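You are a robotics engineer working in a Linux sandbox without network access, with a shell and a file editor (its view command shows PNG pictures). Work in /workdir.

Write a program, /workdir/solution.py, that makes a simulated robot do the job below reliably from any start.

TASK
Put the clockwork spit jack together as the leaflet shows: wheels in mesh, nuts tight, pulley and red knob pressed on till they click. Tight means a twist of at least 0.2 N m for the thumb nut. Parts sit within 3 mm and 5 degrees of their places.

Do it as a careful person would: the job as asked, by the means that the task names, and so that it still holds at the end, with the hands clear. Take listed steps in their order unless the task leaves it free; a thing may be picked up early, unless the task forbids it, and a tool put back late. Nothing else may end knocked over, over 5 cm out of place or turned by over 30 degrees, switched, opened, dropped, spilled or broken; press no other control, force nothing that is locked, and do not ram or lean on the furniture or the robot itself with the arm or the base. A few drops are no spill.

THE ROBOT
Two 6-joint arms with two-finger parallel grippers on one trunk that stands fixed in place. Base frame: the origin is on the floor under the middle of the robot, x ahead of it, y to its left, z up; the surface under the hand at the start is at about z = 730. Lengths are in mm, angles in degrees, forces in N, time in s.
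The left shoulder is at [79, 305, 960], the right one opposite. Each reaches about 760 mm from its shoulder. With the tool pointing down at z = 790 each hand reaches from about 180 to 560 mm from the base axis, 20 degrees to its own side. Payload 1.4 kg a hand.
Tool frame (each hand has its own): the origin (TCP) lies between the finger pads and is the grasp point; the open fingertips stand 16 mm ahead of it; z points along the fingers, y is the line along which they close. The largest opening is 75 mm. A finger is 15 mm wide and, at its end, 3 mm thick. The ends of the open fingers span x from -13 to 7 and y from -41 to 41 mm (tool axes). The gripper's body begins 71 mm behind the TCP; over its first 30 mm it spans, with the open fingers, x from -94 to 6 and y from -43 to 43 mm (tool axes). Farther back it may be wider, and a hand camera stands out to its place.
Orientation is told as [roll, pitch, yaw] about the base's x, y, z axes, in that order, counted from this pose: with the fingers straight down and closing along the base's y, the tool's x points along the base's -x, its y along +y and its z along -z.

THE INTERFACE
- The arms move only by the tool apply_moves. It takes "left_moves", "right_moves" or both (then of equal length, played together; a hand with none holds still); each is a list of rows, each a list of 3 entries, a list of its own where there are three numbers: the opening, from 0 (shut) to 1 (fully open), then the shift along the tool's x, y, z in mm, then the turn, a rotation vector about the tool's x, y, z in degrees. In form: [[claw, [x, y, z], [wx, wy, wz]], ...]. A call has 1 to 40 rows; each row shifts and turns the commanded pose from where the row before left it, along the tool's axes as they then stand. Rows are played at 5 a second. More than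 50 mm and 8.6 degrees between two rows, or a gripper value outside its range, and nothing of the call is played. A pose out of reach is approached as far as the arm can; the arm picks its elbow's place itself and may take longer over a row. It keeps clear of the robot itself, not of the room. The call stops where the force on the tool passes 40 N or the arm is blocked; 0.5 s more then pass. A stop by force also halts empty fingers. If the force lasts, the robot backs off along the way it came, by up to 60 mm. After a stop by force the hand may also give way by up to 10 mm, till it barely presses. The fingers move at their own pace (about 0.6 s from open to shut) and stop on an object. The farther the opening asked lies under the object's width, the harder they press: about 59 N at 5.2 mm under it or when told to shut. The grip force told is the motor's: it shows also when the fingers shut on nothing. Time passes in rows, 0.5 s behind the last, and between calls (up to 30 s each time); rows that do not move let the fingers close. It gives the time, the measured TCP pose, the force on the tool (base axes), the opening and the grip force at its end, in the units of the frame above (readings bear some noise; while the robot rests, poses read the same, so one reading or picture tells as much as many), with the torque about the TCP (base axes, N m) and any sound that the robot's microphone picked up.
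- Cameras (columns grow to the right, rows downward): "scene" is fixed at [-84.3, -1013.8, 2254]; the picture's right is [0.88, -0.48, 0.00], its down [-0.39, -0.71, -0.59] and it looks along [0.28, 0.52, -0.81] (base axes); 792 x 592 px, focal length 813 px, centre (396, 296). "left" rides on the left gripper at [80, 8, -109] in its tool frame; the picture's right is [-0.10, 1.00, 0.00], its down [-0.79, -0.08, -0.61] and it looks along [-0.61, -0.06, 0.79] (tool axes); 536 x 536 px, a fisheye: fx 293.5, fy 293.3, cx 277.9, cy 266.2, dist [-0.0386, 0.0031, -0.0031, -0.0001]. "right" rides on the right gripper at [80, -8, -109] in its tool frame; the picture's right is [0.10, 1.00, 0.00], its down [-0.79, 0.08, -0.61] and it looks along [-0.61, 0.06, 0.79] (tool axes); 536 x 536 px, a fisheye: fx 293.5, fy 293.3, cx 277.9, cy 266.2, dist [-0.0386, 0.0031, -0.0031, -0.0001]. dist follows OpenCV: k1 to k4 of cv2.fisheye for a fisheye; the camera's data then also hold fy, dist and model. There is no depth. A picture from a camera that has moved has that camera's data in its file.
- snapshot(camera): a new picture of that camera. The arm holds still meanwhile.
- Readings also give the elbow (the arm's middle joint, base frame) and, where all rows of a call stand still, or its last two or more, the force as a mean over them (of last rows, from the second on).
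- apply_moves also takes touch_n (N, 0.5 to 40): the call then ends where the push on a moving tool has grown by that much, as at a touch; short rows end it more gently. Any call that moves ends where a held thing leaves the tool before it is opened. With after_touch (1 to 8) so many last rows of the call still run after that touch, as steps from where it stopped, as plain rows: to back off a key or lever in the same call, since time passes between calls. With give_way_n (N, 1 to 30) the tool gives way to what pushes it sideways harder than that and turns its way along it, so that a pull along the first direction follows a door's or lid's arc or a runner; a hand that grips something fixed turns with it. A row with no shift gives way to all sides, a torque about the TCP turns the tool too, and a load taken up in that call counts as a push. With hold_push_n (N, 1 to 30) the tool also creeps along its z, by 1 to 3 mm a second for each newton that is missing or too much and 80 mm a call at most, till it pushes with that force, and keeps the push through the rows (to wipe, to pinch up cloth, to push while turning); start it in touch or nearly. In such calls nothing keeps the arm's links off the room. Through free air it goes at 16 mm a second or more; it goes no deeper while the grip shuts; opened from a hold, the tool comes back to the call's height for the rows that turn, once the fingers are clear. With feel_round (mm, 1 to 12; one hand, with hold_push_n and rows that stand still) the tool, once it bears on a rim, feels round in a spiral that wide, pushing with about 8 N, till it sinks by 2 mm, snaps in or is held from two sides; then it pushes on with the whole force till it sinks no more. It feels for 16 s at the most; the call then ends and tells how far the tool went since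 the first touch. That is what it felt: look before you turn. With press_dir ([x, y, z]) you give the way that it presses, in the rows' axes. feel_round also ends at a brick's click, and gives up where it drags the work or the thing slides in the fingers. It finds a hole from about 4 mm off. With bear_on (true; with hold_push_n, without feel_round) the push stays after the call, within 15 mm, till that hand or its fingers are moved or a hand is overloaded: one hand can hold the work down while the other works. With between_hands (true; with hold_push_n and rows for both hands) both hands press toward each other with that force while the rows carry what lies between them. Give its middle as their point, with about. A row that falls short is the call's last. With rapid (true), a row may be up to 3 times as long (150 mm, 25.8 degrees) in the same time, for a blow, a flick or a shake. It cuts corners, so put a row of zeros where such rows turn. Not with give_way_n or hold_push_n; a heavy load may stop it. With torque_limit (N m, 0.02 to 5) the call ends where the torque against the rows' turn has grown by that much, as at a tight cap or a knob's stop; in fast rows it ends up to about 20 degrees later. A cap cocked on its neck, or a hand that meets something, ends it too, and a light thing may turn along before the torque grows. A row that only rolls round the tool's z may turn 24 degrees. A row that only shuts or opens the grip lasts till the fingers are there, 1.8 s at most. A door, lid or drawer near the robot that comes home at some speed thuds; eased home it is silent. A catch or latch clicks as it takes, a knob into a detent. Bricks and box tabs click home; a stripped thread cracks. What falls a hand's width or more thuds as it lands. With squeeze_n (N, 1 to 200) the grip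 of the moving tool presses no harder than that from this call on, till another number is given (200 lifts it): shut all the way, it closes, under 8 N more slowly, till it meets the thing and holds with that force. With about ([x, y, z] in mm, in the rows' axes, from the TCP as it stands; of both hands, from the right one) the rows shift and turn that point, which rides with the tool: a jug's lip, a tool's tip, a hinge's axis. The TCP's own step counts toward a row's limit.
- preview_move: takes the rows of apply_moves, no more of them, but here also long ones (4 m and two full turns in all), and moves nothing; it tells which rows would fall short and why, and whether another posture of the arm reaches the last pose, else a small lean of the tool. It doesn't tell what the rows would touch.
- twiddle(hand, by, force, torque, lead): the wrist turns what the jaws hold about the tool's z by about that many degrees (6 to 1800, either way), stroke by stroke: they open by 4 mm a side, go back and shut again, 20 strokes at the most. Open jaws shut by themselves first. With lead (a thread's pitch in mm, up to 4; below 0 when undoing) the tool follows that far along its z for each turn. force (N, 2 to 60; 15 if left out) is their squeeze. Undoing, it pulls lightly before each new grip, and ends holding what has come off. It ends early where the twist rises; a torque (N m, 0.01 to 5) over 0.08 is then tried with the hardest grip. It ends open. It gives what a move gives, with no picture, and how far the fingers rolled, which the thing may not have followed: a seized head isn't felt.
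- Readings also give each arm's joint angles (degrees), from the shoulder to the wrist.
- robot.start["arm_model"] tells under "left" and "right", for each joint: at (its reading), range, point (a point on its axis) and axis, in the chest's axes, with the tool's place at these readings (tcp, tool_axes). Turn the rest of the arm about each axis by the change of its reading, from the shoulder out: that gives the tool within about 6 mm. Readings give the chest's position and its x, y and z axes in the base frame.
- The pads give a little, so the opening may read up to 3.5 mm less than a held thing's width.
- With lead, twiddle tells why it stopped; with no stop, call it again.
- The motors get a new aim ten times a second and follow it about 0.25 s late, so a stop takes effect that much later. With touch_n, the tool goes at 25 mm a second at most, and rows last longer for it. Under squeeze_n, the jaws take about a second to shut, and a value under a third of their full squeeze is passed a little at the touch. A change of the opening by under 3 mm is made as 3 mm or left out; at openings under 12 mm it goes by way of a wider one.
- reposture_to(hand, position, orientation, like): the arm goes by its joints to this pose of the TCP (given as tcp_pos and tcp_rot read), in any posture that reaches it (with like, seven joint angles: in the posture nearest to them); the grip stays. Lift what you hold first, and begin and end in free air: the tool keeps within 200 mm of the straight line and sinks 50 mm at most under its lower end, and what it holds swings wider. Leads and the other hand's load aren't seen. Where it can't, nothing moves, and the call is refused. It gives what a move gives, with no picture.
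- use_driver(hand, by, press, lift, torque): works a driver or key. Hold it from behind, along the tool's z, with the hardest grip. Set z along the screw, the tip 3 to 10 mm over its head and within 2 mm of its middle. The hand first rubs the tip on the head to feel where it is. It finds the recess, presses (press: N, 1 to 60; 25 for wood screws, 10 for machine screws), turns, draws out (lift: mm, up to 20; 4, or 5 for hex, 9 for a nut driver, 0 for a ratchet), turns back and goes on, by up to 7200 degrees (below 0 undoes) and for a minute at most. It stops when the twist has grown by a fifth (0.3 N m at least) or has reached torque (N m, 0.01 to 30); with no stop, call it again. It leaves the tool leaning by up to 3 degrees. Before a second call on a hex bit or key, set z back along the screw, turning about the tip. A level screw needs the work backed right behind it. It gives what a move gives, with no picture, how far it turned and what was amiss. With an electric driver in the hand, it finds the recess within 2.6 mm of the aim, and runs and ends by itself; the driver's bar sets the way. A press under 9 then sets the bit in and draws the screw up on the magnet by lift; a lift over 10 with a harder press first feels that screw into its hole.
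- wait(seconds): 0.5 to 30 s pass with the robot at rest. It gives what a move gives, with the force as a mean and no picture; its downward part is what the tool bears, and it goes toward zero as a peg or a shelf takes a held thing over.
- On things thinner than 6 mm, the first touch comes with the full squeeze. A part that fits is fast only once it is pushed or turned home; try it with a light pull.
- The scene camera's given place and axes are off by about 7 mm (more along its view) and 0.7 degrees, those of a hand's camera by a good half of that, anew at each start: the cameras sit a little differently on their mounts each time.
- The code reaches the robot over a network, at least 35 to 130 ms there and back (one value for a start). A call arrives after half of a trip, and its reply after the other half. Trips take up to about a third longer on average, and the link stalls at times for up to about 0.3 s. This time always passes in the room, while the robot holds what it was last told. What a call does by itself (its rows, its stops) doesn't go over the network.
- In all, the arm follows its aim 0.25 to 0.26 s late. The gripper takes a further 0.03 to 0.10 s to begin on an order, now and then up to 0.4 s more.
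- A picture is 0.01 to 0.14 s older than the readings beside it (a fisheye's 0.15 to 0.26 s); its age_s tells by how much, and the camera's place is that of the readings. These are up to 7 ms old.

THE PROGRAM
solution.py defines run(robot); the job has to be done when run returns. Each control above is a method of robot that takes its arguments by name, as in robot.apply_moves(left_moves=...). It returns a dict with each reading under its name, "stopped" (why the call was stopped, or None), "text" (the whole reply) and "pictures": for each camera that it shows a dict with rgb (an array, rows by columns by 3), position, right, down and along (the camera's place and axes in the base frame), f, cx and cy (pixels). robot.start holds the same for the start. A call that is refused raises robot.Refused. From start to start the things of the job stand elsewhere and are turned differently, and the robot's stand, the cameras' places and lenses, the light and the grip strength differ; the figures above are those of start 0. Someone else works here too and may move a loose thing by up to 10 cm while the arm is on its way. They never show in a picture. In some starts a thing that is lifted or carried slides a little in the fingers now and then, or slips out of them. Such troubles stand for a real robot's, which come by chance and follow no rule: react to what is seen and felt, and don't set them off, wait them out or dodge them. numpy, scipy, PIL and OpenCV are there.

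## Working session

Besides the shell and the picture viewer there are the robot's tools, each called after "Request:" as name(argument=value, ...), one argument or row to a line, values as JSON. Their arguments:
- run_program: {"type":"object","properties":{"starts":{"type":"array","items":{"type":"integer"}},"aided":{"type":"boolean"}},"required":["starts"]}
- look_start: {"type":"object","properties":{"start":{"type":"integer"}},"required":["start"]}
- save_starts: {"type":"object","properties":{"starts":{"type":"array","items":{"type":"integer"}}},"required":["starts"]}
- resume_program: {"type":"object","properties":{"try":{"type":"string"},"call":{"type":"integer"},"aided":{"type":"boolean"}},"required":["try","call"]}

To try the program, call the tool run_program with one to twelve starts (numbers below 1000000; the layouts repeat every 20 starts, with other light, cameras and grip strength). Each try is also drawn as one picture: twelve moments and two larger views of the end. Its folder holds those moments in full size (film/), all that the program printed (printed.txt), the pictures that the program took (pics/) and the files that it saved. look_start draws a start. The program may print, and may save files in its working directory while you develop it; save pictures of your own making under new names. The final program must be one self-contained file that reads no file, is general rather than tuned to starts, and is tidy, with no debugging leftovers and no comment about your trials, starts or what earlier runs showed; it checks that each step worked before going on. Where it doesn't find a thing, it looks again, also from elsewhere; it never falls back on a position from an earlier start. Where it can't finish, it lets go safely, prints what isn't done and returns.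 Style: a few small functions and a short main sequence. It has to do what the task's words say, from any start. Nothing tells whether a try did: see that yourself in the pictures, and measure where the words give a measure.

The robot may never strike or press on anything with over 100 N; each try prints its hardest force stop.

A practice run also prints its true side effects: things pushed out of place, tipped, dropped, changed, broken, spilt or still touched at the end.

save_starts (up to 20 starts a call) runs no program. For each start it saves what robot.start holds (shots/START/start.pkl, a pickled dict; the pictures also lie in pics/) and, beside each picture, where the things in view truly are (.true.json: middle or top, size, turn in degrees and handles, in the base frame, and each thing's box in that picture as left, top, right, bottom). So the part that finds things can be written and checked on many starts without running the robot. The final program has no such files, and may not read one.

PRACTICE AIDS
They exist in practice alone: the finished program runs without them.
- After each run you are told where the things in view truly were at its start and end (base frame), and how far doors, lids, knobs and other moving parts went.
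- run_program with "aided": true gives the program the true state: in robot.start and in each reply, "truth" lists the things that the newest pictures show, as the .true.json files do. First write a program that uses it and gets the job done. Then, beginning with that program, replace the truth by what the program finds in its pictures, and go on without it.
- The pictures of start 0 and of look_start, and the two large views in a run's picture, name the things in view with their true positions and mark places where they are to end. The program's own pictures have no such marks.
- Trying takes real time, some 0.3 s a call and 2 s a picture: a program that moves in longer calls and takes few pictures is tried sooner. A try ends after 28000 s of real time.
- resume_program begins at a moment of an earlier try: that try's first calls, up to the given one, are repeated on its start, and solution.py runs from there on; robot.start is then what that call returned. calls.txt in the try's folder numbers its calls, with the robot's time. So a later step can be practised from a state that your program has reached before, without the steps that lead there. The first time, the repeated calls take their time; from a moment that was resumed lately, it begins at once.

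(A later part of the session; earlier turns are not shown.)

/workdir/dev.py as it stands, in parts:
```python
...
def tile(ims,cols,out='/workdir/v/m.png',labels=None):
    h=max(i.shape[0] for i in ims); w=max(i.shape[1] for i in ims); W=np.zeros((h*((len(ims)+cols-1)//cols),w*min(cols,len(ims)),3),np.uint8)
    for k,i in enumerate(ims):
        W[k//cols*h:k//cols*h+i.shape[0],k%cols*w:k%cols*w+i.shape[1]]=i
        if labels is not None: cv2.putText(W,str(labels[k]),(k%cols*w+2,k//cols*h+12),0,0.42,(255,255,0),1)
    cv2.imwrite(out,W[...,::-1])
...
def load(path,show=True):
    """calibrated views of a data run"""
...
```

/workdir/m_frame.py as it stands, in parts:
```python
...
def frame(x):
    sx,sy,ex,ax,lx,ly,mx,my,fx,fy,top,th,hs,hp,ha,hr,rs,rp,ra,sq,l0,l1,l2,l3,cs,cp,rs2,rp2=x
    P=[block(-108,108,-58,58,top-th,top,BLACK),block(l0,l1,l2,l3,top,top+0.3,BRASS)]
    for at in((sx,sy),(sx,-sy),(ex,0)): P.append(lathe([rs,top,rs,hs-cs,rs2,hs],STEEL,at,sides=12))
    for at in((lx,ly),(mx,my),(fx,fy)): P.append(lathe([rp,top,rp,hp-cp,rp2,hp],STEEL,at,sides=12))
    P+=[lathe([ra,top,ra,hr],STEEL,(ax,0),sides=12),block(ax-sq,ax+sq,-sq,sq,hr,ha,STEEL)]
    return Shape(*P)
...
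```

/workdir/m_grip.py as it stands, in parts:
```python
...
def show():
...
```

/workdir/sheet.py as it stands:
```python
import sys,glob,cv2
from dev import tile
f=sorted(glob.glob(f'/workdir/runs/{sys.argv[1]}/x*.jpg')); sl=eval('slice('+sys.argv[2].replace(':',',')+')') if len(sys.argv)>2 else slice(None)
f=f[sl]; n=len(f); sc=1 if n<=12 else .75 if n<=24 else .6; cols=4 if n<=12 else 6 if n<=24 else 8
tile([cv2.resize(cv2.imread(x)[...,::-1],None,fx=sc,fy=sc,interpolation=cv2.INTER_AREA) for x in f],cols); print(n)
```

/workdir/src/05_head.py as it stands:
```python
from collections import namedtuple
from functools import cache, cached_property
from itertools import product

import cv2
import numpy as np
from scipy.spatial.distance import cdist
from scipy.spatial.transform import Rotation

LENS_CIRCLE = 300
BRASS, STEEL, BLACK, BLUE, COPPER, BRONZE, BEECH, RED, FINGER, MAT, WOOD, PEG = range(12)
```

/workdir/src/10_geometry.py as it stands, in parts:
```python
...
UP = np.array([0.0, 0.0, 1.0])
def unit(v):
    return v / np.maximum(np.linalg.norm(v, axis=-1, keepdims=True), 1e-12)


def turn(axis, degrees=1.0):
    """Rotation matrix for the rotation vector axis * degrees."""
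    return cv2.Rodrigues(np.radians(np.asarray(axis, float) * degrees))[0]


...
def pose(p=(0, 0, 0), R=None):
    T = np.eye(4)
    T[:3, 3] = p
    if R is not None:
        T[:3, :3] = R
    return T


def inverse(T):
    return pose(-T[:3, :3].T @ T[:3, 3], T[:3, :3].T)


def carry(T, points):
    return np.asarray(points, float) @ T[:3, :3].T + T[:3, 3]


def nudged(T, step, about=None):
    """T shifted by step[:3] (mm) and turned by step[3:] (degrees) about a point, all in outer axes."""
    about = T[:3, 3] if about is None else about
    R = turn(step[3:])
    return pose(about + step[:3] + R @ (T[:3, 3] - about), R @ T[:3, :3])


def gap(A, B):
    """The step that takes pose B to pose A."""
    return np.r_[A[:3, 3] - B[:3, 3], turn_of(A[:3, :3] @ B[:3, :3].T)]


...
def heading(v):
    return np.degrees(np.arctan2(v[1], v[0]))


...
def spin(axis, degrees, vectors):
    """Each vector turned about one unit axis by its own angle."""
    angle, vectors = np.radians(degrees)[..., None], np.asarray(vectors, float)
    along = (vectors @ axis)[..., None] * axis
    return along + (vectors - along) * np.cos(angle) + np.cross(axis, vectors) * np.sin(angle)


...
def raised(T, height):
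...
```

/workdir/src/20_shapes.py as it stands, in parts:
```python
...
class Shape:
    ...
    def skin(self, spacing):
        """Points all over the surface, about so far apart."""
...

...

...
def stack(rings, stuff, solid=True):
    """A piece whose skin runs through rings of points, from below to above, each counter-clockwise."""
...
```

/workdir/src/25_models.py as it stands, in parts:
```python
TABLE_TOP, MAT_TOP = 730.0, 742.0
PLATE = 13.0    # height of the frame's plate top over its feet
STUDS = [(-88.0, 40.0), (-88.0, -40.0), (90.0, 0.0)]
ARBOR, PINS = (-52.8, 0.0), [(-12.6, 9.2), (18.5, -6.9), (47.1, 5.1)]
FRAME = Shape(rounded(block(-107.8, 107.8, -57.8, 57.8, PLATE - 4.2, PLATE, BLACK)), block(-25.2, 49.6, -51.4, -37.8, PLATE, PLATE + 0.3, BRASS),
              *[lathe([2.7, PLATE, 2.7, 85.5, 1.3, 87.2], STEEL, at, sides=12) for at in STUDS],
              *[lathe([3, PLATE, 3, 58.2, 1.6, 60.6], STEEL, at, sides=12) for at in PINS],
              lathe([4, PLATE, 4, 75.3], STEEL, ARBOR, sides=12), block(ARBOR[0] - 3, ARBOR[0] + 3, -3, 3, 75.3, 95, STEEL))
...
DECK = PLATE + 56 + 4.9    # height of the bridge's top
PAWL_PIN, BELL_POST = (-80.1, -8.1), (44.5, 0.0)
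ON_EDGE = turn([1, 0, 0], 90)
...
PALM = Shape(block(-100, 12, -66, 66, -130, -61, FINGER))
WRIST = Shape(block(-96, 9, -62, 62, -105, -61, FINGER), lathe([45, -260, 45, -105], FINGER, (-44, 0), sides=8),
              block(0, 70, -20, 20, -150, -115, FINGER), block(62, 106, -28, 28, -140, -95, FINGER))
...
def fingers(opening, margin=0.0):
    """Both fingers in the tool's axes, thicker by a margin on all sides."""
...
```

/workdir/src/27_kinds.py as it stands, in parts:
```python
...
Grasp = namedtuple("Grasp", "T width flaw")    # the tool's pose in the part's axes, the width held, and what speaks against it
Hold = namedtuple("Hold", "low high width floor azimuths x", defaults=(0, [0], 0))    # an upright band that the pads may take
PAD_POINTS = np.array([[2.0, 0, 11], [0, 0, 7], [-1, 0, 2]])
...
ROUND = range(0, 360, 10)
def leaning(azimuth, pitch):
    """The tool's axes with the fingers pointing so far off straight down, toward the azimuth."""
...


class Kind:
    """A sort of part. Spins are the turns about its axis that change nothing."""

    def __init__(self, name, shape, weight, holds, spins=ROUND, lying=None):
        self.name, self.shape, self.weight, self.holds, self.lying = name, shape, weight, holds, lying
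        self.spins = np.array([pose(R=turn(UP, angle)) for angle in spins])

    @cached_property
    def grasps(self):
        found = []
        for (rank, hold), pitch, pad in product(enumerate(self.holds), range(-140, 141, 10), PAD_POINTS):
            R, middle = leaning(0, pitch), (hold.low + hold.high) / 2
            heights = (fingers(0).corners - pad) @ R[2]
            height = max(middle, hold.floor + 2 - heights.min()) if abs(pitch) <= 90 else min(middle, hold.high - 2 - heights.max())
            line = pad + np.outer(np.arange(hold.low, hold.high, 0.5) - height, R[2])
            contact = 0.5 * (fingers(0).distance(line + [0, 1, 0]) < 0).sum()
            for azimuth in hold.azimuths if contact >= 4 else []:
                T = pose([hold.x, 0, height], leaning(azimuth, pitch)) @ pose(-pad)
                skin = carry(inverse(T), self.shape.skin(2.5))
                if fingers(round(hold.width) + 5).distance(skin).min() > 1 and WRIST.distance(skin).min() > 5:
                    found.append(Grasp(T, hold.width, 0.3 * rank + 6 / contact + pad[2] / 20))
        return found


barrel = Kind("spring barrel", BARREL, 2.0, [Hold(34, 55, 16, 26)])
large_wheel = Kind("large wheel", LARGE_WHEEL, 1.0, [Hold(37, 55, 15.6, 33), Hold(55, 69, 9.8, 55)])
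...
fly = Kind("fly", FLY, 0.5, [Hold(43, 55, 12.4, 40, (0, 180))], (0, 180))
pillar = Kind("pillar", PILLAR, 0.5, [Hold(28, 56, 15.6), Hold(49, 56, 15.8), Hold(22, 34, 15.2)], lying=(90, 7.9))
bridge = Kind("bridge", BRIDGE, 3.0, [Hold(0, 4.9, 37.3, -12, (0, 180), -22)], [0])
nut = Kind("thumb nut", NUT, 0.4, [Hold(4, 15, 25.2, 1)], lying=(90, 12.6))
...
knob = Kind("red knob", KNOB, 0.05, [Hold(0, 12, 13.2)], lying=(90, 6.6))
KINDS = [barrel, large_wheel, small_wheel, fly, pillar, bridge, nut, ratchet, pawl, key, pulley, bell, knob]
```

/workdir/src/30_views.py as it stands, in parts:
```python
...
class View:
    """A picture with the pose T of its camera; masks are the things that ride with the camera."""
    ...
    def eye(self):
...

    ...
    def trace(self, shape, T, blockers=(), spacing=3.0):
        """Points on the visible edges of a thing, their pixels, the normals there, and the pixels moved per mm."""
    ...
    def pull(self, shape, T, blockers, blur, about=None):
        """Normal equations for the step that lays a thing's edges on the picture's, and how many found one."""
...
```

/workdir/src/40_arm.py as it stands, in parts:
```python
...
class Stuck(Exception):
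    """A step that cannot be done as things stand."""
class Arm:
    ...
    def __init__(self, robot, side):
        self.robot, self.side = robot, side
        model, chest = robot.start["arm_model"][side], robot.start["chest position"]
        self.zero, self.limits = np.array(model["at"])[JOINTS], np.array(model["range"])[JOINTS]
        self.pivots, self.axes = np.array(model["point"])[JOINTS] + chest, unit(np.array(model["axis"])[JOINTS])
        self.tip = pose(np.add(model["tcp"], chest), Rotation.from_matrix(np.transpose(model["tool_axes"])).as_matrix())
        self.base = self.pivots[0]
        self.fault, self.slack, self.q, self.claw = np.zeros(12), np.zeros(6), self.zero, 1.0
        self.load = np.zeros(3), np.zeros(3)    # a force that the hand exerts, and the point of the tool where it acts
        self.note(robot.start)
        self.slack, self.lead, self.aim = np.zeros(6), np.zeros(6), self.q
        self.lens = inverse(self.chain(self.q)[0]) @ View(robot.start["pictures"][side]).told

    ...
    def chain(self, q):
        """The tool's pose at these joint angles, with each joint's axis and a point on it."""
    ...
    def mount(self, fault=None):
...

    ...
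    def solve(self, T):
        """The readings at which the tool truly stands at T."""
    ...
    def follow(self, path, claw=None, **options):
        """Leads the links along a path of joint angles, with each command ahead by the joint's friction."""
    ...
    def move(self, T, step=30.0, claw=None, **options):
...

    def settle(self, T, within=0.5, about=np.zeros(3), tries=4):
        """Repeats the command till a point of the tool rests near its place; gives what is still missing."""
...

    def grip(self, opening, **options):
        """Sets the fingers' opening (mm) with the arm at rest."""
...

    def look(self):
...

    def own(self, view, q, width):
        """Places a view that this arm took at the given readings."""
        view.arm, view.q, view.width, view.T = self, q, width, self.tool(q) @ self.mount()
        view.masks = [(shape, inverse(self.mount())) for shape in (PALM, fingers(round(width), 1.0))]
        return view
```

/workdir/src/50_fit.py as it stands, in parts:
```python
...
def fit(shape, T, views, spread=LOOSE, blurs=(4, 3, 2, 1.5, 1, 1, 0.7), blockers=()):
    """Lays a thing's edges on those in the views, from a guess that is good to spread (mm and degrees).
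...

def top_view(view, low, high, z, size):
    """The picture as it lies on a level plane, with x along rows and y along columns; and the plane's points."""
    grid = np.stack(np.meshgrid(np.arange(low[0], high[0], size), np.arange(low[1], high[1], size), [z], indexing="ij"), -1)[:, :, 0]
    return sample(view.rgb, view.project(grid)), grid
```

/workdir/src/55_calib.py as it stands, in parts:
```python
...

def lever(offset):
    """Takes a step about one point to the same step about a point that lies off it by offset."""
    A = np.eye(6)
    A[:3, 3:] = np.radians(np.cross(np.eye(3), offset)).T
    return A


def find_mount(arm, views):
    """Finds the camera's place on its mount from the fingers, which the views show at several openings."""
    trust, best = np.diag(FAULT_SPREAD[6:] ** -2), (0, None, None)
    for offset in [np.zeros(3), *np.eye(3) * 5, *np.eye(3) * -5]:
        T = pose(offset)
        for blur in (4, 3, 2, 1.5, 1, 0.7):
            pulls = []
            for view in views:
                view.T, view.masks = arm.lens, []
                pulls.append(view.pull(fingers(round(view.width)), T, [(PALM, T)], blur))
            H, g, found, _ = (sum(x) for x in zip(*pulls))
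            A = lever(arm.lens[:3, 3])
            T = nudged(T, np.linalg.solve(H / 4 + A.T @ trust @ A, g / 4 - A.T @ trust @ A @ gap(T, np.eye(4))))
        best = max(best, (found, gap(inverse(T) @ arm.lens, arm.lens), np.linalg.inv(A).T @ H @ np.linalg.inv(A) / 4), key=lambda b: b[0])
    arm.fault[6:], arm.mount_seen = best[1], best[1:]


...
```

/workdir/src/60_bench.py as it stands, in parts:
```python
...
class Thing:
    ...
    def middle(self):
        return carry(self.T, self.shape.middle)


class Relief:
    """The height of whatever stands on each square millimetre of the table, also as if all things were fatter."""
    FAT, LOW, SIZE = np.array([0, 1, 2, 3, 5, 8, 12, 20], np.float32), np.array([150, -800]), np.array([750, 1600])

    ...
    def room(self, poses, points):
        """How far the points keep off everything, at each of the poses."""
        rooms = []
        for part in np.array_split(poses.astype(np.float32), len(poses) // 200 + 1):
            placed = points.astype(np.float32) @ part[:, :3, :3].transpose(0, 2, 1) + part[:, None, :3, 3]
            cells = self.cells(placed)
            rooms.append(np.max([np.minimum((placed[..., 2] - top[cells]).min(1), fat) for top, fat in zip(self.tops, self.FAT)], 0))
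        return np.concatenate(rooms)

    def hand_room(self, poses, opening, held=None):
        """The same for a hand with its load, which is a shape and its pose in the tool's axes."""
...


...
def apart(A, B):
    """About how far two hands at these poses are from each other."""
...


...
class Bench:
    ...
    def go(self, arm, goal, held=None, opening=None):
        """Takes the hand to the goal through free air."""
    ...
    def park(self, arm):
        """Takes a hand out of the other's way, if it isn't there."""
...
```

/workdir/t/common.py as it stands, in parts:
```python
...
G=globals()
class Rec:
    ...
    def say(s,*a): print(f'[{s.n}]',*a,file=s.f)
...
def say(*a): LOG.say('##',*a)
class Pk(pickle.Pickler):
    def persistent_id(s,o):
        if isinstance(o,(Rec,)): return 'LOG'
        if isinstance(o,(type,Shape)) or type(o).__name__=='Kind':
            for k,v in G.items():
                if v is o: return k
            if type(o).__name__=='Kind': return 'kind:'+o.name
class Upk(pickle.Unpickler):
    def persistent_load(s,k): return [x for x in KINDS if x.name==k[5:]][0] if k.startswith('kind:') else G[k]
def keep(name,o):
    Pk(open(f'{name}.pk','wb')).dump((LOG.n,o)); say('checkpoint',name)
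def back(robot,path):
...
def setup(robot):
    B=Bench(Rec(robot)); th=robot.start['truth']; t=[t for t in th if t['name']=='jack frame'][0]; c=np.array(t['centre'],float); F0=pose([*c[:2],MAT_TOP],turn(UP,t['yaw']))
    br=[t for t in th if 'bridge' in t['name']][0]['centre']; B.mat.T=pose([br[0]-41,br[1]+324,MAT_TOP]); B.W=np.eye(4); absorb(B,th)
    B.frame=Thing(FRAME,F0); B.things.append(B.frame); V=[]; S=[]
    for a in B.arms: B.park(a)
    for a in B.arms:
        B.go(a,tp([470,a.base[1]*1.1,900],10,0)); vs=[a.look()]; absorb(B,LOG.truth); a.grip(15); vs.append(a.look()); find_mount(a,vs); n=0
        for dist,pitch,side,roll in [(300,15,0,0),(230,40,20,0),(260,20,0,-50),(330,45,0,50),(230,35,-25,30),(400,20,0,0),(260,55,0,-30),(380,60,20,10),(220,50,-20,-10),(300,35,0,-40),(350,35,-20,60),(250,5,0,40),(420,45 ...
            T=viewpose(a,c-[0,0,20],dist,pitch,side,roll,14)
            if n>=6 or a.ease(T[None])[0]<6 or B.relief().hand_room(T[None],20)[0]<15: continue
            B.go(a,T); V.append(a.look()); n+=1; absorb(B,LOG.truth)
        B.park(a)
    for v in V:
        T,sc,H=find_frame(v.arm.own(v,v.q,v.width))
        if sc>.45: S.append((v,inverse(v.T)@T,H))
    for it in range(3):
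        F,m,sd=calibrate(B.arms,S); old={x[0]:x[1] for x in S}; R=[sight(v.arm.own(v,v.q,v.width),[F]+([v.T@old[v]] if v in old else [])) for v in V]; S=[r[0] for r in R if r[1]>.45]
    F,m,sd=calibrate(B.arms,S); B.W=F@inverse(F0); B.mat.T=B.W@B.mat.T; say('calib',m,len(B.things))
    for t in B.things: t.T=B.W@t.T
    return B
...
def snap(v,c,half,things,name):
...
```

```bash
cd /workdir && python3 - <<'E'
s=open('src/27_kinds.py').read()
s=s.replace('"low high width floor azimuths x", defaults=(0, [0], 0))','"low high width floor azimuths at", defaults=(0, [0], (0, 0)))')
s=s.replace("pose([hold.x, 0, height]","pose([*hold.at, height]")
s=s.replace('''product(enumerate(self.holds), range(-140, 141, 10), PAD_POINTS)''','''product(enumerate(self.holds), range(-140, 141, 10) if self.weight < 3 else range(-20, 61, 10), PAD_POINTS)''')
s=s.replace("self.shape.skin(2.5))","self.shape.skin(2.5 if self.weight < 3 else 5.0))")
s=s.replace('''[Hold(0, 4.9, 37.3, -12, (0, 180), -22)], [0])''','''[Hold(0, 4.9, 37.3, -12, (0, 180), (-22, 0.2)), Hold(4.9, 26.2, 9.6, 5, ROUND[::2], BELL_POST)], [0])''')
s=s.replace('barrel = Kind(','frame = Kind("frame", FRAME, 12.3, [Hold(28, 58, 6, 22, ROUND[::2], PINS[0])], [0])\nbarrel = Kind(')
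s=s.replace('KINDS = [barrel','KINDS = [frame, barrel')
s=s.replace('''    @cached_property
    def grasps''','''    def nearest(self, T, like):
        """T at the spin that comes nearest to another pose."""
        M = inverse(T) @ like
        angle, period = np.degrees(np.arctan2(M[1, 0] - M[0, 1], M[0, 0] + M[1, 1])), 360 / len(self.spins)
        return T @ pose(R=turn(UP, angle if len(self.spins) == len(ROUND) else round(angle / period) * period))

    @cached_property
    def grasps''')
s=s.replace('lying=(90, ','lying=(').replace('lying=(7.9)','lying=True').replace('lying=(12.6)','lying=True').replace('lying=(15.3)','lying=True').replace('lying=(15.1)','lying=True').replace('lying=(6.6)','lying=True').replace('lying=None','lying=False')
s+='''
Seat = namedtuple("Seat", "kind at height lead yaws", defaults=[[0]])    # in the frame's axes; lead is the length of its peg
SEATS = [Seat(barrel, ARBOR, PLATE, 82), Seat(large_wheel, PINS[0], PLATE, 47.6), Seat(small_wheel, PINS[1], PLATE, 47.6),
         Seat(fly, PINS[2], PLATE, 47.6, range(0, 180, 15)), *[Seat(pillar, at, PLATE, 74.2) for at in STUDS],
         Seat(bridge, (0, 0), DECK - 4.9, 26), *[Seat(nut, at, DECK, 13.3) for at in STUDS],
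         Seat(ratchet, ARBOR, DECK, 21.1), Seat(pawl, PAWL_PIN, DECK, 13.1, [-25]), Seat(key, ARBOR, DECK + 9, 12.1),
         Seat(pulley, PINS[0], DECK + 1, 9.1), Seat(bell, BELL_POST, DECK + 3, 19), Seat(knob, BELL_POST, DECK + 33.4, 7)]
'''
open('src/27_kinds.py','w').write(s)
s=open('src/50_fit.py').read()
s=s.replace('''def top_view''','''def trust_about(T, about, spread):
    """The information on a pose T whose doubts are given at another pose, in the axes of that one."""
    A = np.kron(np.eye(2), about[:3, :3].T) @ lever(about[:3, 3] - T[:3, 3])
    return A.T / np.square(spread) @ A


def register(view, marks, blockers, about, blurs=(4, 3, 2, 1.5, 1, 0.7, 0.7)):
    """Corrects a view's pose so that the marks, which are (shape, pose) pairs, lie where it shows them."""
    start, trust = view.T, trust_about(pose(about), view.T, [4, 4, 4, 0.8, 0.8, 0.8])
    for blur in blurs:
        H, g, found, count = (sum(x) for x in zip(*[view.pull(*mark, [b for b in marks + blockers if b is not mark], blur, about) for mark in marks]))
        moved = gap(view.T @ inverse(start) @ pose(about), pose(about))
        view.T = nudged(view.T, -np.linalg.solve(H + trust, g + trust @ moved), about)
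    return found / max(count, 20)


def top_view''')
c=open('src/55_calib.py').read()
a=c.index('def lever');b=c.index('def find_mount')
g=open('src/10_geometry.py').read()+'\n\n'+c[a:b].rstrip()+'\n'
open('src/10_geometry.py','w').write(g); open('src/55_calib.py','w').write(c[:a]+c[b:])
open('src/50_fit.py','w').write(s)
s=open('src/40_arm.py').read()
s=s.replace('''        self.lens = inverse(self.chain(self.q)[0]) @ View(robot.start["pictures"][side]).told''','''        self.picture = robot.start["pictures"][side]
        self.lens = inverse(self.chain(self.q)[0]) @ View(self.picture).told''')
s=s.replace('''    def own(self''','''    def imagine(self, T):
        """The view from a pose of the tool, to tell what it would show."""
        view = self.own(View(self.picture), self.joints, 75)
        view.T = T @ self.mount()
        return view

    def own(self''')
s=s.replace("for shape in (PALM, fingers(round(width), 1.0))]","for shape in (PALM, fingers(round(width), 0.7))]")
open('src/40_arm.py','w').write(s)
E
cat > src/65_plan.py <<'E'
# ---------------------------------------------------------------- choosing grasps

Move = namedtuple("Move", "arm grasp start end final cost")    # start and end are the part's poses
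PICK_GAP, DROP_GAP = 13, 6    # by how much the fingers open wider than the part
REGRASP = 4.0                 # what one more move costs


def hardship(arm, relief, kind, poses, spare, rise):
    """How awkward each grasp of a part is at each of the poses."""
    tools = poses[None] @ np.array([grasp.T for grasp in kind.grasps])[:, None]
    cost = np.full(tools.shape[:2], np.inf)
    for width in {grasp.width for grasp in kind.grasps}:
        ok = np.array([grasp.width == width for grasp in kind.grasps])[:, None] & (tools[..., 2, 2] < -0.3) & (np.abs(tools[..., 2, 1]) < 0.55)
        ok[ok] = carry_all(tools[ok], WRIST.corners[::2])[..., 2].min(1) > TABLE_TOP + 6
        ease = np.minimum(arm.ease(tools[ok]), arm.ease(pose([0, 0, rise]) @ tools[ok]) + 2)
        ok[ok] = ease > 4
        ease, room, tool = ease[ease > 4], relief.hand_room(tools[ok], width + spare), tools[ok]
        cost[ok] = np.where(room >= 0.9, (12 / ease) ** 2 + 2 / np.maximum(room, 0.9) + 1 + tool[:, 2, 2] + 8 * tool[:, 2, 1] ** 2, np.inf)
    return cost


def choices(bench, relief, kind, poses, spare, rise, extra=0.0):
    """For each arm and grasp: the cost at the best of some poses that do equally well, and that pose."""
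    cost = np.concatenate([hardship(arm, relief, kind, poses, spare, rise) for arm in bench.arms]) + extra
    return cost.min(1), poses[cost.argmin(1)]


def resting(shape, spot, R):
    """The pose in which a thing with these axes touches down with its middle over the spot."""
    middle = R @ shape.middle
    return pose([spot[0] - middle[0], spot[1] - middle[1], spot[2] - (shape.corners @ R[2]).min()], R)


def rests(kind, spots):
    """The ways to lay a part down on the spots: poses that do equally well, also a little tilted, and their extra costs."""
    axes = [turn(UP, yaw) for yaw in np.arange(0, 360 / len(kind.spins), 30)]
    axes += [turn(UP, yaw) @ ON_EDGE for yaw in range(0, 360, 30) if kind.lying]
    tilts = (0, -12, 12) if kind.lying and kind is not pillar else (0,)
    for spot, R in product(spots, axes):
        spins = [spin[:3, :3] for spin in kind.spins if R[2, 2] > 0.5 or abs((R @ spin[:3, :3])[2, 1]) < 0.1 or kind is ratchet]
        yield (np.array([resting(kind.shape, spot, R @ spin @ turn([0, 1, 0], tilt)) for tilt in tilts for spin in spins]),
               np.repeat(np.abs(tilts) / 8, len(spins)))


def plan(bench, thing, goals, rise, spots):
    """The first move on the easiest way to bring a part to one of the goals, if need be by way of the spots."""
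    kind, flaws = thing.kind, np.tile([grasp.flaw for grasp in thing.kind.grasps], 2)
    first, starts = choices(bench, bench.relief(), kind, thing.T @ kind.spins, PICK_GAP, 25)
    relief = bench.relief(without=thing)
    last, ends = choices(bench, relief, kind, np.concatenate([T @ kind.spins for T in goals]), DROP_GAP, rise)
    onward, final = last, np.ones(len(last), bool)
    if (first + flaws + last).min() > 2.5 * REGRASP:
        stages = [(choices(bench, relief, kind, poses, DROP_GAP, 25, extra), choices(bench, relief, kind, poses[extra == 0], PICK_GAP, 25)[0])
                  for poses, extra in rests(kind, spots())]
        for _ in range(3):
            for (put, poses), take in stages:
                cost = put + REGRASP + (take + flaws + onward).min()
                ends, final, onward = np.where((cost < onward)[:, None, None], poses, ends), final & (cost >= onward), np.minimum(cost, onward)
    best = np.argmin(first + flaws + onward)
    if not np.isfinite(first[best] + onward[best]):
        raise Stuck(f"no grasp brings the {kind.name} to its place")
    arm, grasp = divmod(best, len(kind.grasps))
    return Move(bench.arms[arm], kind.grasps[grasp], starts[best], ends[best], final[best], (first + flaws + onward)[best])


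def free_spot(bench, wish, half, without=None):
    """The level place on the table or the mat, with these half sizes and room round it, that lies nearest to a wish."""
    top = bench.relief(without).tops[0].reshape(Relief.SIZE)[::2, ::2]
    cells = np.stack(np.indices(top.shape), -1) * 2.0 + Relief.LOW
    on_table = (np.abs(carry(inverse(bench.mat.T), np.dstack([cells, top]))[..., :2]) < TABLE_HALF - half).all(-1)
    window = np.ones(np.add(half, 1).astype(int))
    high, low = cv2.dilate(top, window), cv2.erode(top, window)
    cost = np.where(on_table & (high - low < 1) & (high < MAT_TOP + 1), np.linalg.norm((cells - wish) * [1, 0.5], axis=-1), np.inf)
    best = np.unravel_index(cost.argmin(), cost.shape)
    return np.r_[cells[best], top[best]]


def viewpoints(bench, arm, target, distances):
    """Free poses of the tool from which its camera looks at the target."""
    poses = []
    for side, pitch, off, distance in product(range(-80, 81, 20), range(0, 61, 15), (0, 20), distances):
        R = leaning(heading(target - arm.base) + side, pitch)
        poses.append(pose(target - R @ (distance * turn([0, 1, 0], off - 36)[:, 2] + arm.lens[:3, 3]), R))
    poses = np.array(poses)
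    poses = poses[arm.ease(poses) > 8]
    return poses[bench.relief().hand_room(poses, 75) > 11]
E
cat >> src/10_geometry.py <<'E'


def carry_all(poses, points):
    return points @ poses[:, :3, :3].transpose(0, 2, 1) + poses[:, None, :3, 3]
E
python3 - <<'E'
s=open('/workdir/src/60_bench.py').read()
s=s.replace("points.astype(np.float32) @ part[:, :3, :3].transpose(0, 2, 1) + part[:, None, :3, 3]","carry_all(part, points.astype(np.float32))")
s=s.replace('''        return carry(self.T, self.shape.middle)
''','''        return carry(self.T, self.shape.middle)

    @property
    def body(self):
        return self.shape, self.T
''')
open('/workdir/src/60_bench.py','w').write(s)
s=open('/workdir/src/25_models.py').read()
s=s.replace("PLATE = 13.0","TABLE_HALF = np.array([355, 590])    # how far the table goes from the mat's middle\nPLATE = 13.0")
open('/workdir/src/25_models.py','w').write(s)
E
cat > src/70_handle.py <<'E'
# ---------------------------------------------------------------- picking up and putting down

IN_HAND = np.array([2.5, 0.7, 2.5, 2.0, 5.0, 3.0])    # doubts on a held part's pose, in the tool's axes


def bodies_near(bench, point, without=None, reach=110):
    return [t.body for t in bench.things if t is not without and np.linalg.norm(t.middle - point) < reach + t.shape.radius]


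def bear(arm, thing, held, push=0.0):
    """Lets the hand bear a part's weight, less a downward push."""
    arm.load = (thing.kind.weight - push) * UP, carry(held, thing.shape.middle if push == 0 else np.zeros(3))


def pick(bench, thing, move):
    """Takes a part up; gives its pose in the tool's axes."""
    arm, grasp, kind = move.arm, move.grasp, thing.kind
    tool = move.start @ grasp.T
    bench.go(arm, raised(tool, 25), opening=grasp.width + PICK_GAP)
    view = arm.look()
    T, score, _ = fit(kind.shape, move.start, [view], np.array([3, 3, 2.5, 2, 2, 4]), blockers=bodies_near(bench, thing.middle, thing))
    say('pick', kind.name, arm.side, round(score, 2), gap(T, move.start)); snap(view, thing.middle, kind.shape.radius + 25, [(kind.shape, T)], f'pick {score:.2f}')
    thing.T = T = kind.nearest(T, move.start)
    tool = pose(carry(T, grasp.T[:3, 3]), tool[:3, :3] if abs(T[2, 2]) > 0.99 and len(kind.spins) > 4 else T[:3, :3] @ grasp.T[:3, :3])
    arm.settle(raised(tool, 12), 1.0)
    arm.move(tool, 4)
    say('at', arm.settle(tool, 1.0, tries=2))
    arm.grip(0, squeeze_n=60)
    if abs(arm.width + 1.5 - grasp.width) > 3.5:
        arm.grip(grasp.width + PICK_GAP)
        arm.move(raised(tool, 30))
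        raise Stuck(f"the fingers missed the {kind.name}")
    held = inverse(grasp.T)
    bear(arm, thing, held)
    bench.things.remove(thing)
    arm.move(raised(tool, 25), 6)
    return held


def hand_bodies(tool, width):
    return [(fingers(round(width), 0.7), tool), (WRIST, tool)]


def in_hand(bench, arm, thing, held, views):
    """Measures a held part's pose, in the axes of the tool as the arm's readings place it."""
    tool = views[0].T @ inverse(arm.mount())
    blockers = hand_bodies(tool, arm.width)[:1] + bodies_near(bench, tool[:3, 3])
    T, score, H = fit(thing.shape, tool @ held, views, trust_about(tool @ held, tool, IN_HAND), blockers=blockers)
    say('in hand', round(score, 2), gap(inverse(tool) @ T, held), 'tool', gap(tool, arm.tool()), 'sd', np.sqrt(np.diag(np.linalg.inv(H + 1e-3 * np.eye(6)))) * 10)
    for v in views: snap(v, T[:3, 3], thing.shape.radius + 30, [(thing.shape, T)] + [t.body for t in bench.things if t.seat or t is bench.frame], f'hand {score:.2f}')
    return inverse(tool) @ T, inverse(arm.tool()) @ T


def let_go(bench, arm, thing, held, rise=25):
    """Opens the fingers a little and lifts the hand off the part."""
    arm.load = np.zeros(3), np.zeros(3)
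    arm.follow([arm.joints])
    thing.T = arm.tool() @ held
    bench.things.append(thing)
    arm.grip(arm.width + 2 + DROP_GAP)
    arm.move(raised(arm.tool(), rise), 6)


def put_down(bench, thing, move, held):
    """Sets a held part down on the table."""
    arm = move.arm
    bench.go(arm, raised(move.end, 20) @ inverse(held), (thing.shape, held))
    held = in_hand(bench, arm, thing, held, [arm.look()])[0]
    end = thing.kind.nearest(move.end, arm.tool() @ held)
    arm.move(raised(end, 8) @ inverse(held), 5)
    arm.move(raised(end, -4) @ inverse(held), 2)
    say('down', gap(arm.tool() @ held, end))
    let_go(bench, arm, thing, held)


def watch(bench, arm, thing, T):
    """Brings the other hand to where its camera best shows how far ahead of this one a held part hangs."""
    other, tool = bench.other(arm), arm.tool()
    ahead, blockers = unit((T[:3, 3] - carry(tool, arm.lens[:3, 3])) * [1, 1, 0]), hand_bodies(tool, arm.width) + bodies_near(bench, T[:3, 3])

    def worth(pose_):
        points, _, _, rates = other.imagine(pose_).trace(thing.shape, T, blockers)
        H = rates.T @ rates + np.eye(3) * 1e-3
        return H[:2, :2] @ ahead[:2] @ ahead[:2] - (H[2] @ ahead) ** 2 / H[2, 2]

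    poses = [X for X in viewpoints(bench, other, T[:3, 3], (210, 270)) if apart(X, tool) > 35]
    for X in sorted(poses, key=worth, reverse=True)[:6]:
        with suppress(Stuck):
            return bench.go(other, X, opening=75)
    raise Stuck("the other hand finds no place to watch from")


def sight_part(bench, arm, thing, held):
    """Measures a held part against the jack, with the cameras of both hands."""
    views, tool = [arm.look(), bench.other(arm).look()], arm.tool()
    marks = [t.body for t in bench.things if t.kind is frame or t.seat and t.kind is bridge]
    others = [t.body for t in bench.things if t.seat and t.kind is not bridge]
    for view in views:
        T0 = view.T
        score = register(view, marks, others + hand_bodies(tool, arm.width) + [(thing.shape, tool @ held)], carry(tool, held[:3, 3]))
        say('reg', round(score, 2), gap(view.T @ inverse(T0) @ tool, tool))
    return in_hand(bench, arm, thing, held, views)


def line_up(bench, arm, thing, held, goal, lead):
    """Hangs a held part right over the tip of its peg; gives its pose in the tool's axes and the pose it is to end in."""
    bench.go(arm, raised(goal, lead + 9) @ inverse(held), (thing.shape, held))
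    watch(bench, arm, thing, arm.tool() @ held)
    for k in range(4):
        held, hung = sight_part(bench, arm, thing, held)
        goal = thing.kind.nearest(goal, arm.tool() @ hung)
        miss = gap(raised(goal, lead + 3), arm.tool() @ hung)
        say('miss', miss)
        if k and np.linalg.norm(miss * [1, 1, 0.3, 0.4, 0.4, 0.3]) < 1.0:
            break
        say('settled', arm.settle(raised(goal, lead + 3) @ inverse(hung), 0.4, hung[:3, 3]))
    return hung, goal
E
sed -i 's/^from functools/from contextlib import suppress\n&/' src/05_head.py
cat > t/e2.py <<'E'
def lower(B,arm,thing,held,goal,hs):
    for h in hs:
        arm.move(raised(goal,h)@inverse(held),3); say('h',h,gap(arm.tool()@held,raised(goal,h)),arm.force)
def goals_of(B,seat): return [B.frame.T@pose([*seat.at,seat.height],turn(UP,y)) for y in seat.yaws]
def spots_of(B,thing): return lambda:[free_spot(B,np.array([320,y]),np.array([50,50]),thing) for y in (270,-270)]
def run(robot):
    B=back(robot,'/workdir/runs/011_start13/cal.pk'); L,R=B.arms; B.frame.kind=frame
    for a in B.arms: a.picture=LOG.start['pictures'].get(a.side) if LOG.start.get('pictures') else None; a.picture=pickle.load(open('/workdir/shots/13/start.pkl','rb'))['pictures'][a.side]
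    for t in B.things: t.kind=[k for k in KINDS if k.name==t.kind.name][0]
    F=B.frame; spot=free_spot(B,np.array([330,0]),np.array([66,116]),F); say(spot)
    m=plan(B,F,[pose(spot,turn(UP,-90))],25,lambda:[spot]); say(m.arm.side,m.cost,m.final,m.grasp)
    held=pick(B,F,m); put_down(B,F,m,held)
    V=[]
    for a in B.arms:
        P=viewpoints(B,a,F.middle,(260,)); B.go(a,P[len(P)//2],opening=75); V.append(a.look()); B.park(a)
    T,sc,H=fit(FRAME,F.T,V,np.array([8,8,3,1,1,5])); say('frame',sc,gap(T,F.T),T[:3,3]); F.T=T
    for v in V: snap(v,F.middle,130,[F.body],'frame')
    keep('frame',B)
    for seat in SEATS[:2]:
        th=[t for t in B.things if t.kind is seat.kind and not t.seat][0]
        m=plan(B,th,goals_of(B,seat),seat.lead+9,spots_of(B,th)); say(m.arm.side,m.cost,m.final,m.grasp); a=m.arm
        held=pick(B,th,m); held,goal=line_up(B,a,th,held,m.end,seat.lead)
        lower(B,a,th,held,goal,[seat.lead-8,seat.lead-20,15,-3]); let_go(B,a,th,held,40); th.seat=seat
        v=B.other(a).look(); snap(v,th.middle,70,[th.body,F.body],'done'); B.park(B.other(a))
E
python3 - <<'E'
s=open('/workdir/t/common.py').read()
s=s.replace("            if type(o).__name__=='Kind': return 'kind:'+o.name\n","").replace("return [x for x in KINDS if x.name==k[5:]][0] if k.startswith('kind:') else G[k]","return G[k]")
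s=s.replace("B.frame=Thing(FRAME,F0)","B.frame=Thing(FRAME,F0,frame)")
s=s.replace("    Pk(open(f'{name}.pk','wb'))","    if hasattr(o,'known'): o.known=(None,None)\n    Pk(open(f'{name}.pk','wb'))")
open('/workdir/t/common.py','w').write(s)
E
python3 build.py t/common.py t/e2.py
```

```text
(no output)
```

Request:
resume_program(
  try="011_start13",
  call=40,
  aided=true,
)

```text
start 13: the program crashed; ended at 309 s after 86 calls; force stops 0; side effects: spit jack second is still touched; picture: runs/013_start13/film.png
truly, at the start (base frame, mm): jack frame middle [506.0, -23.0, 790.0], turned -90.0 degrees; spring barrel middle [489.0, 155.0, 769.0], turned -90.0 degrees; large wheel middle [469.0, 247.0, 777.0], turned -90.0 degrees; small wheel middle [584.0, 221.0, 769.0], turned 133.0 degrees; fan fly middle [416.0, 355.0, 769.0], turned 105.0 degrees; steel pillar middle [401.0, 202.0, 770.0], turned 177.0 degrees; steel pillar middle [460.0, 414.0, 770.0], turned 67.0 degrees; steel pillar middle [474.0, 335.0, 770.0], turned -135.0 degrees; brass bridge middle [534.0, -349.0, 776.0], turned -90.0 degrees; ratchet middle [557.0, 315.0, 746.0], turned -61.0 degrees; steel pawl middle [555.0, 374.0, 746.0], turned 53.0 degrees; winding key middle [426.0, -473.0, 751.0], turned -156.0 degrees; bronze bell middle [466.0, -193.0, 757.0], turned -90.0 degrees; thumb nut middle [359.0, -430.0, 740.0], turned -80.0 degrees; thumb nut middle [358.0, -108.0, 740.0], turned 75.0 degrees; thumb nut middle [383.0, 22.0, 749.0], turned -4.0 degrees
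truly, at the end (base frame, mm): jack frame middle [293.0, 22.0, 778.0], turned -96.0 degrees; spring barrel middle [298.0, 75.0, 771.0], turned -91.0 degrees; large wheel middle [305.0, 28.0, 835.0], turned -124.0 degrees; small wheel middle [584.0, 221.0, 769.0], turned 133.0 degrees; fan fly middle [416.0, 355.0, 769.0], turned 105.0 degrees; steel pillar middle [401.0, 202.0, 770.0], turned 177.0 degrees; steel pillar middle [460.0, 414.0, 770.0], turned 67.0 degrees; steel pillar middle [474.0, 335.0, 770.0], turned -135.0 degrees; brass bridge middle [534.0, -349.0, 776.0], turned -90.0 degrees; ratchet middle [557.0, 315.0, 746.0], turned -61.0 degrees; steel pawl middle [555.0, 374.0, 746.0], turned 53.0 degrees; winding key middle [426.0, -473.0, 751.0], turned -156.0 degrees; bronze bell middle [466.0, -193.0, 757.0], turned -90.0 degrees; thumb nut middle [359.0, -430.0, 740.0], turned -80.0 degrees; thumb nut middle [358.0, -108.0, 740.0], turned 75.0 degrees; thumb nut middle [383.0, 22.0, 749.0], turned -4.0 degrees
Traceback (most recent call last):
  File "solution.py", line 1197, in run
    held=pick(B,th,m); held,goal=line_up(B,a,th,held,m.end,seat.lead)
                                 ~~~~~~~^^^^^^^^^^^^^^^^^^^^^^^^^^^^^
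  File "solution.py", line 1081, in line_up
    watch(bench, arm, thing, arm.tool() @ held)
    ~~~~~^^^^^^^^^^^^^^^^^^^^^^^^^^^^^^^^^^^^^^
  File "solution.py", line 1063, in watch
    raise Stuck("the other hand finds no place to watch from")
<run_path>.Stuck: the other hand finds no place to watch from
```

```bash
cd /workdir; grep '##' runs/013_start13*/log.txt | cut -c1-200; python3 sheet.py 013_start13
```

```text
[40] ## [300.  36. 730.]
[40] ## right 1.4821207064348134 True Grasp(T=array([[  0.8,  -0.3,  -0.5, -10.8],
[43] ## pick frame right 0.57 [-1.2 -0.7 -1.8 -0.   0.3 -0. ]
[50] ## at [0.6 0.4 3.6]
[55] ## in hand 0.55 [-4.5  0.4 -2.9  0.2 -1.3  0.7] tool [ 0. -0.  0. -0. -0. -0.] sd [0.5 0.9 0.8 0.5 0.7 0.4]
[57] ## down [-6.3 -6.7  2.6 -1.4  1.3  0. ]
[69] ## frame 0.64339998954485 [ 1.1  0.2 -0.7  1.8 -1.3 -2.5] [295.1  27.3 731.1]
[69] ## checkpoint frame
[69] ## right 2.820680887141344 True Grasp(T=array([[-0.6,  0. ,  0.8, -7.1],
[72] ## pick spring barrel right 0.52 [-1.6  0.6  2.4  0.2  0.   0.1]
[79] ## at [1.6 1.7 6.1]
[85] ## reg 0.0 [ 0. -0.  0. -0.  0. -0.]
[85] ## reg 0.57 [-0.9 -0.6 -0.7 -0.1  0.1 -0.2]
[85] ## in hand 0.15 [-0.3  0.1 -2.6 -0.7 -0.9  0.2] tool [ 0.  0. -0. -0.  0. -0.] sd [ 2.6  5.   1.7  4.9  4.  58.1]
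[85] ## miss [ 1.   2.8 -5.7 -1.  -0.7  0. ]
[89] ## settled [-0.7 -0.1  0.5]
[91] ## reg 0.0 [-0. -0.  0.  0. -0. -0.]
[91] ## reg 0.57 [-1.  -0.7 -0.9 -0.1  0.2 -0.2]
[91] ## in hand 0.2 [-5.3  0.6  2.5  0.2 -5.8  1.1] tool [-0.  0. -0.  0. -0. -0.] sd [ 2.3  4.   1.3  3.7  5.7 50.3]
[91] ## miss [-2.2 -5.3 -1.8 -5.7  1.7 -0. ]
[95] ## settled [-0.1  2.2  1.8]
[97] ## reg 0.0 [ 0.  0.  0. -0. -0. -0.]
[97] ## reg 0.56 [-1.3 -0.8 -1.2 -0.1  0.2 -0.3]
[97] ## in hand 0.45 [-0.8 -0.3 -1.   0.4  5.7 -1. ] tool [ 0.  0.  0.  0. -0.  0.] sd [ 1.8  2.7  1.   2.8  5.1 37.5]
[97] ## miss [-0.3  2.4  0.4  6.1 -1.2  0. ]
[101] ## settled [-0.7 -0.7 -0.4]
[103] ## reg 0.0 [ 0.  0.  0. -0. -0.  0.]
[103] ## reg 0.55 [-1.8 -0.7 -1.3 -0.2  0.2 -0.3]
[103] ## in hand 0.49 [ 0.1  0.1 -0.2  0.6  0.2  0.6] tool [ 0.  0.  0. -0. -0. -0.] sd [ 1.8  2.9  0.8  2.6  3.  41.1]
[103] ## miss [-0.6 -0.5 -0.4  0.  -0.   0. ]
[104] ## h 74 [ 1.   3.2  7.   0.6 -0.4  0.1] [-2.1 -4.1  5.2]
[105] ## h 62 [ 0.8  2.8 -0.8  0.4 -0.2  0.2] [-2.8 -0.9  0.2]
[106] ## h 15 [ 2.5  9.3  4.9  2.  -0.2  0.5] [ 0.6  1.6 -0.3]
[107] ## h -3 [ 2.6  9.2  4.4  1.9 -0.5  0.5] [-0.3  0.2  0.7]
[112] ## left 1.6413696041362467 True Grasp(T=array([[-1. ,  0. ,  0.2, -1.3],
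[114] ## pick large wheel left 0.44 [-1.1  2.5  0.1  0.3  0.1 -0.1]
[121] ## at [ 2.7 -1.   0.8]
15
```

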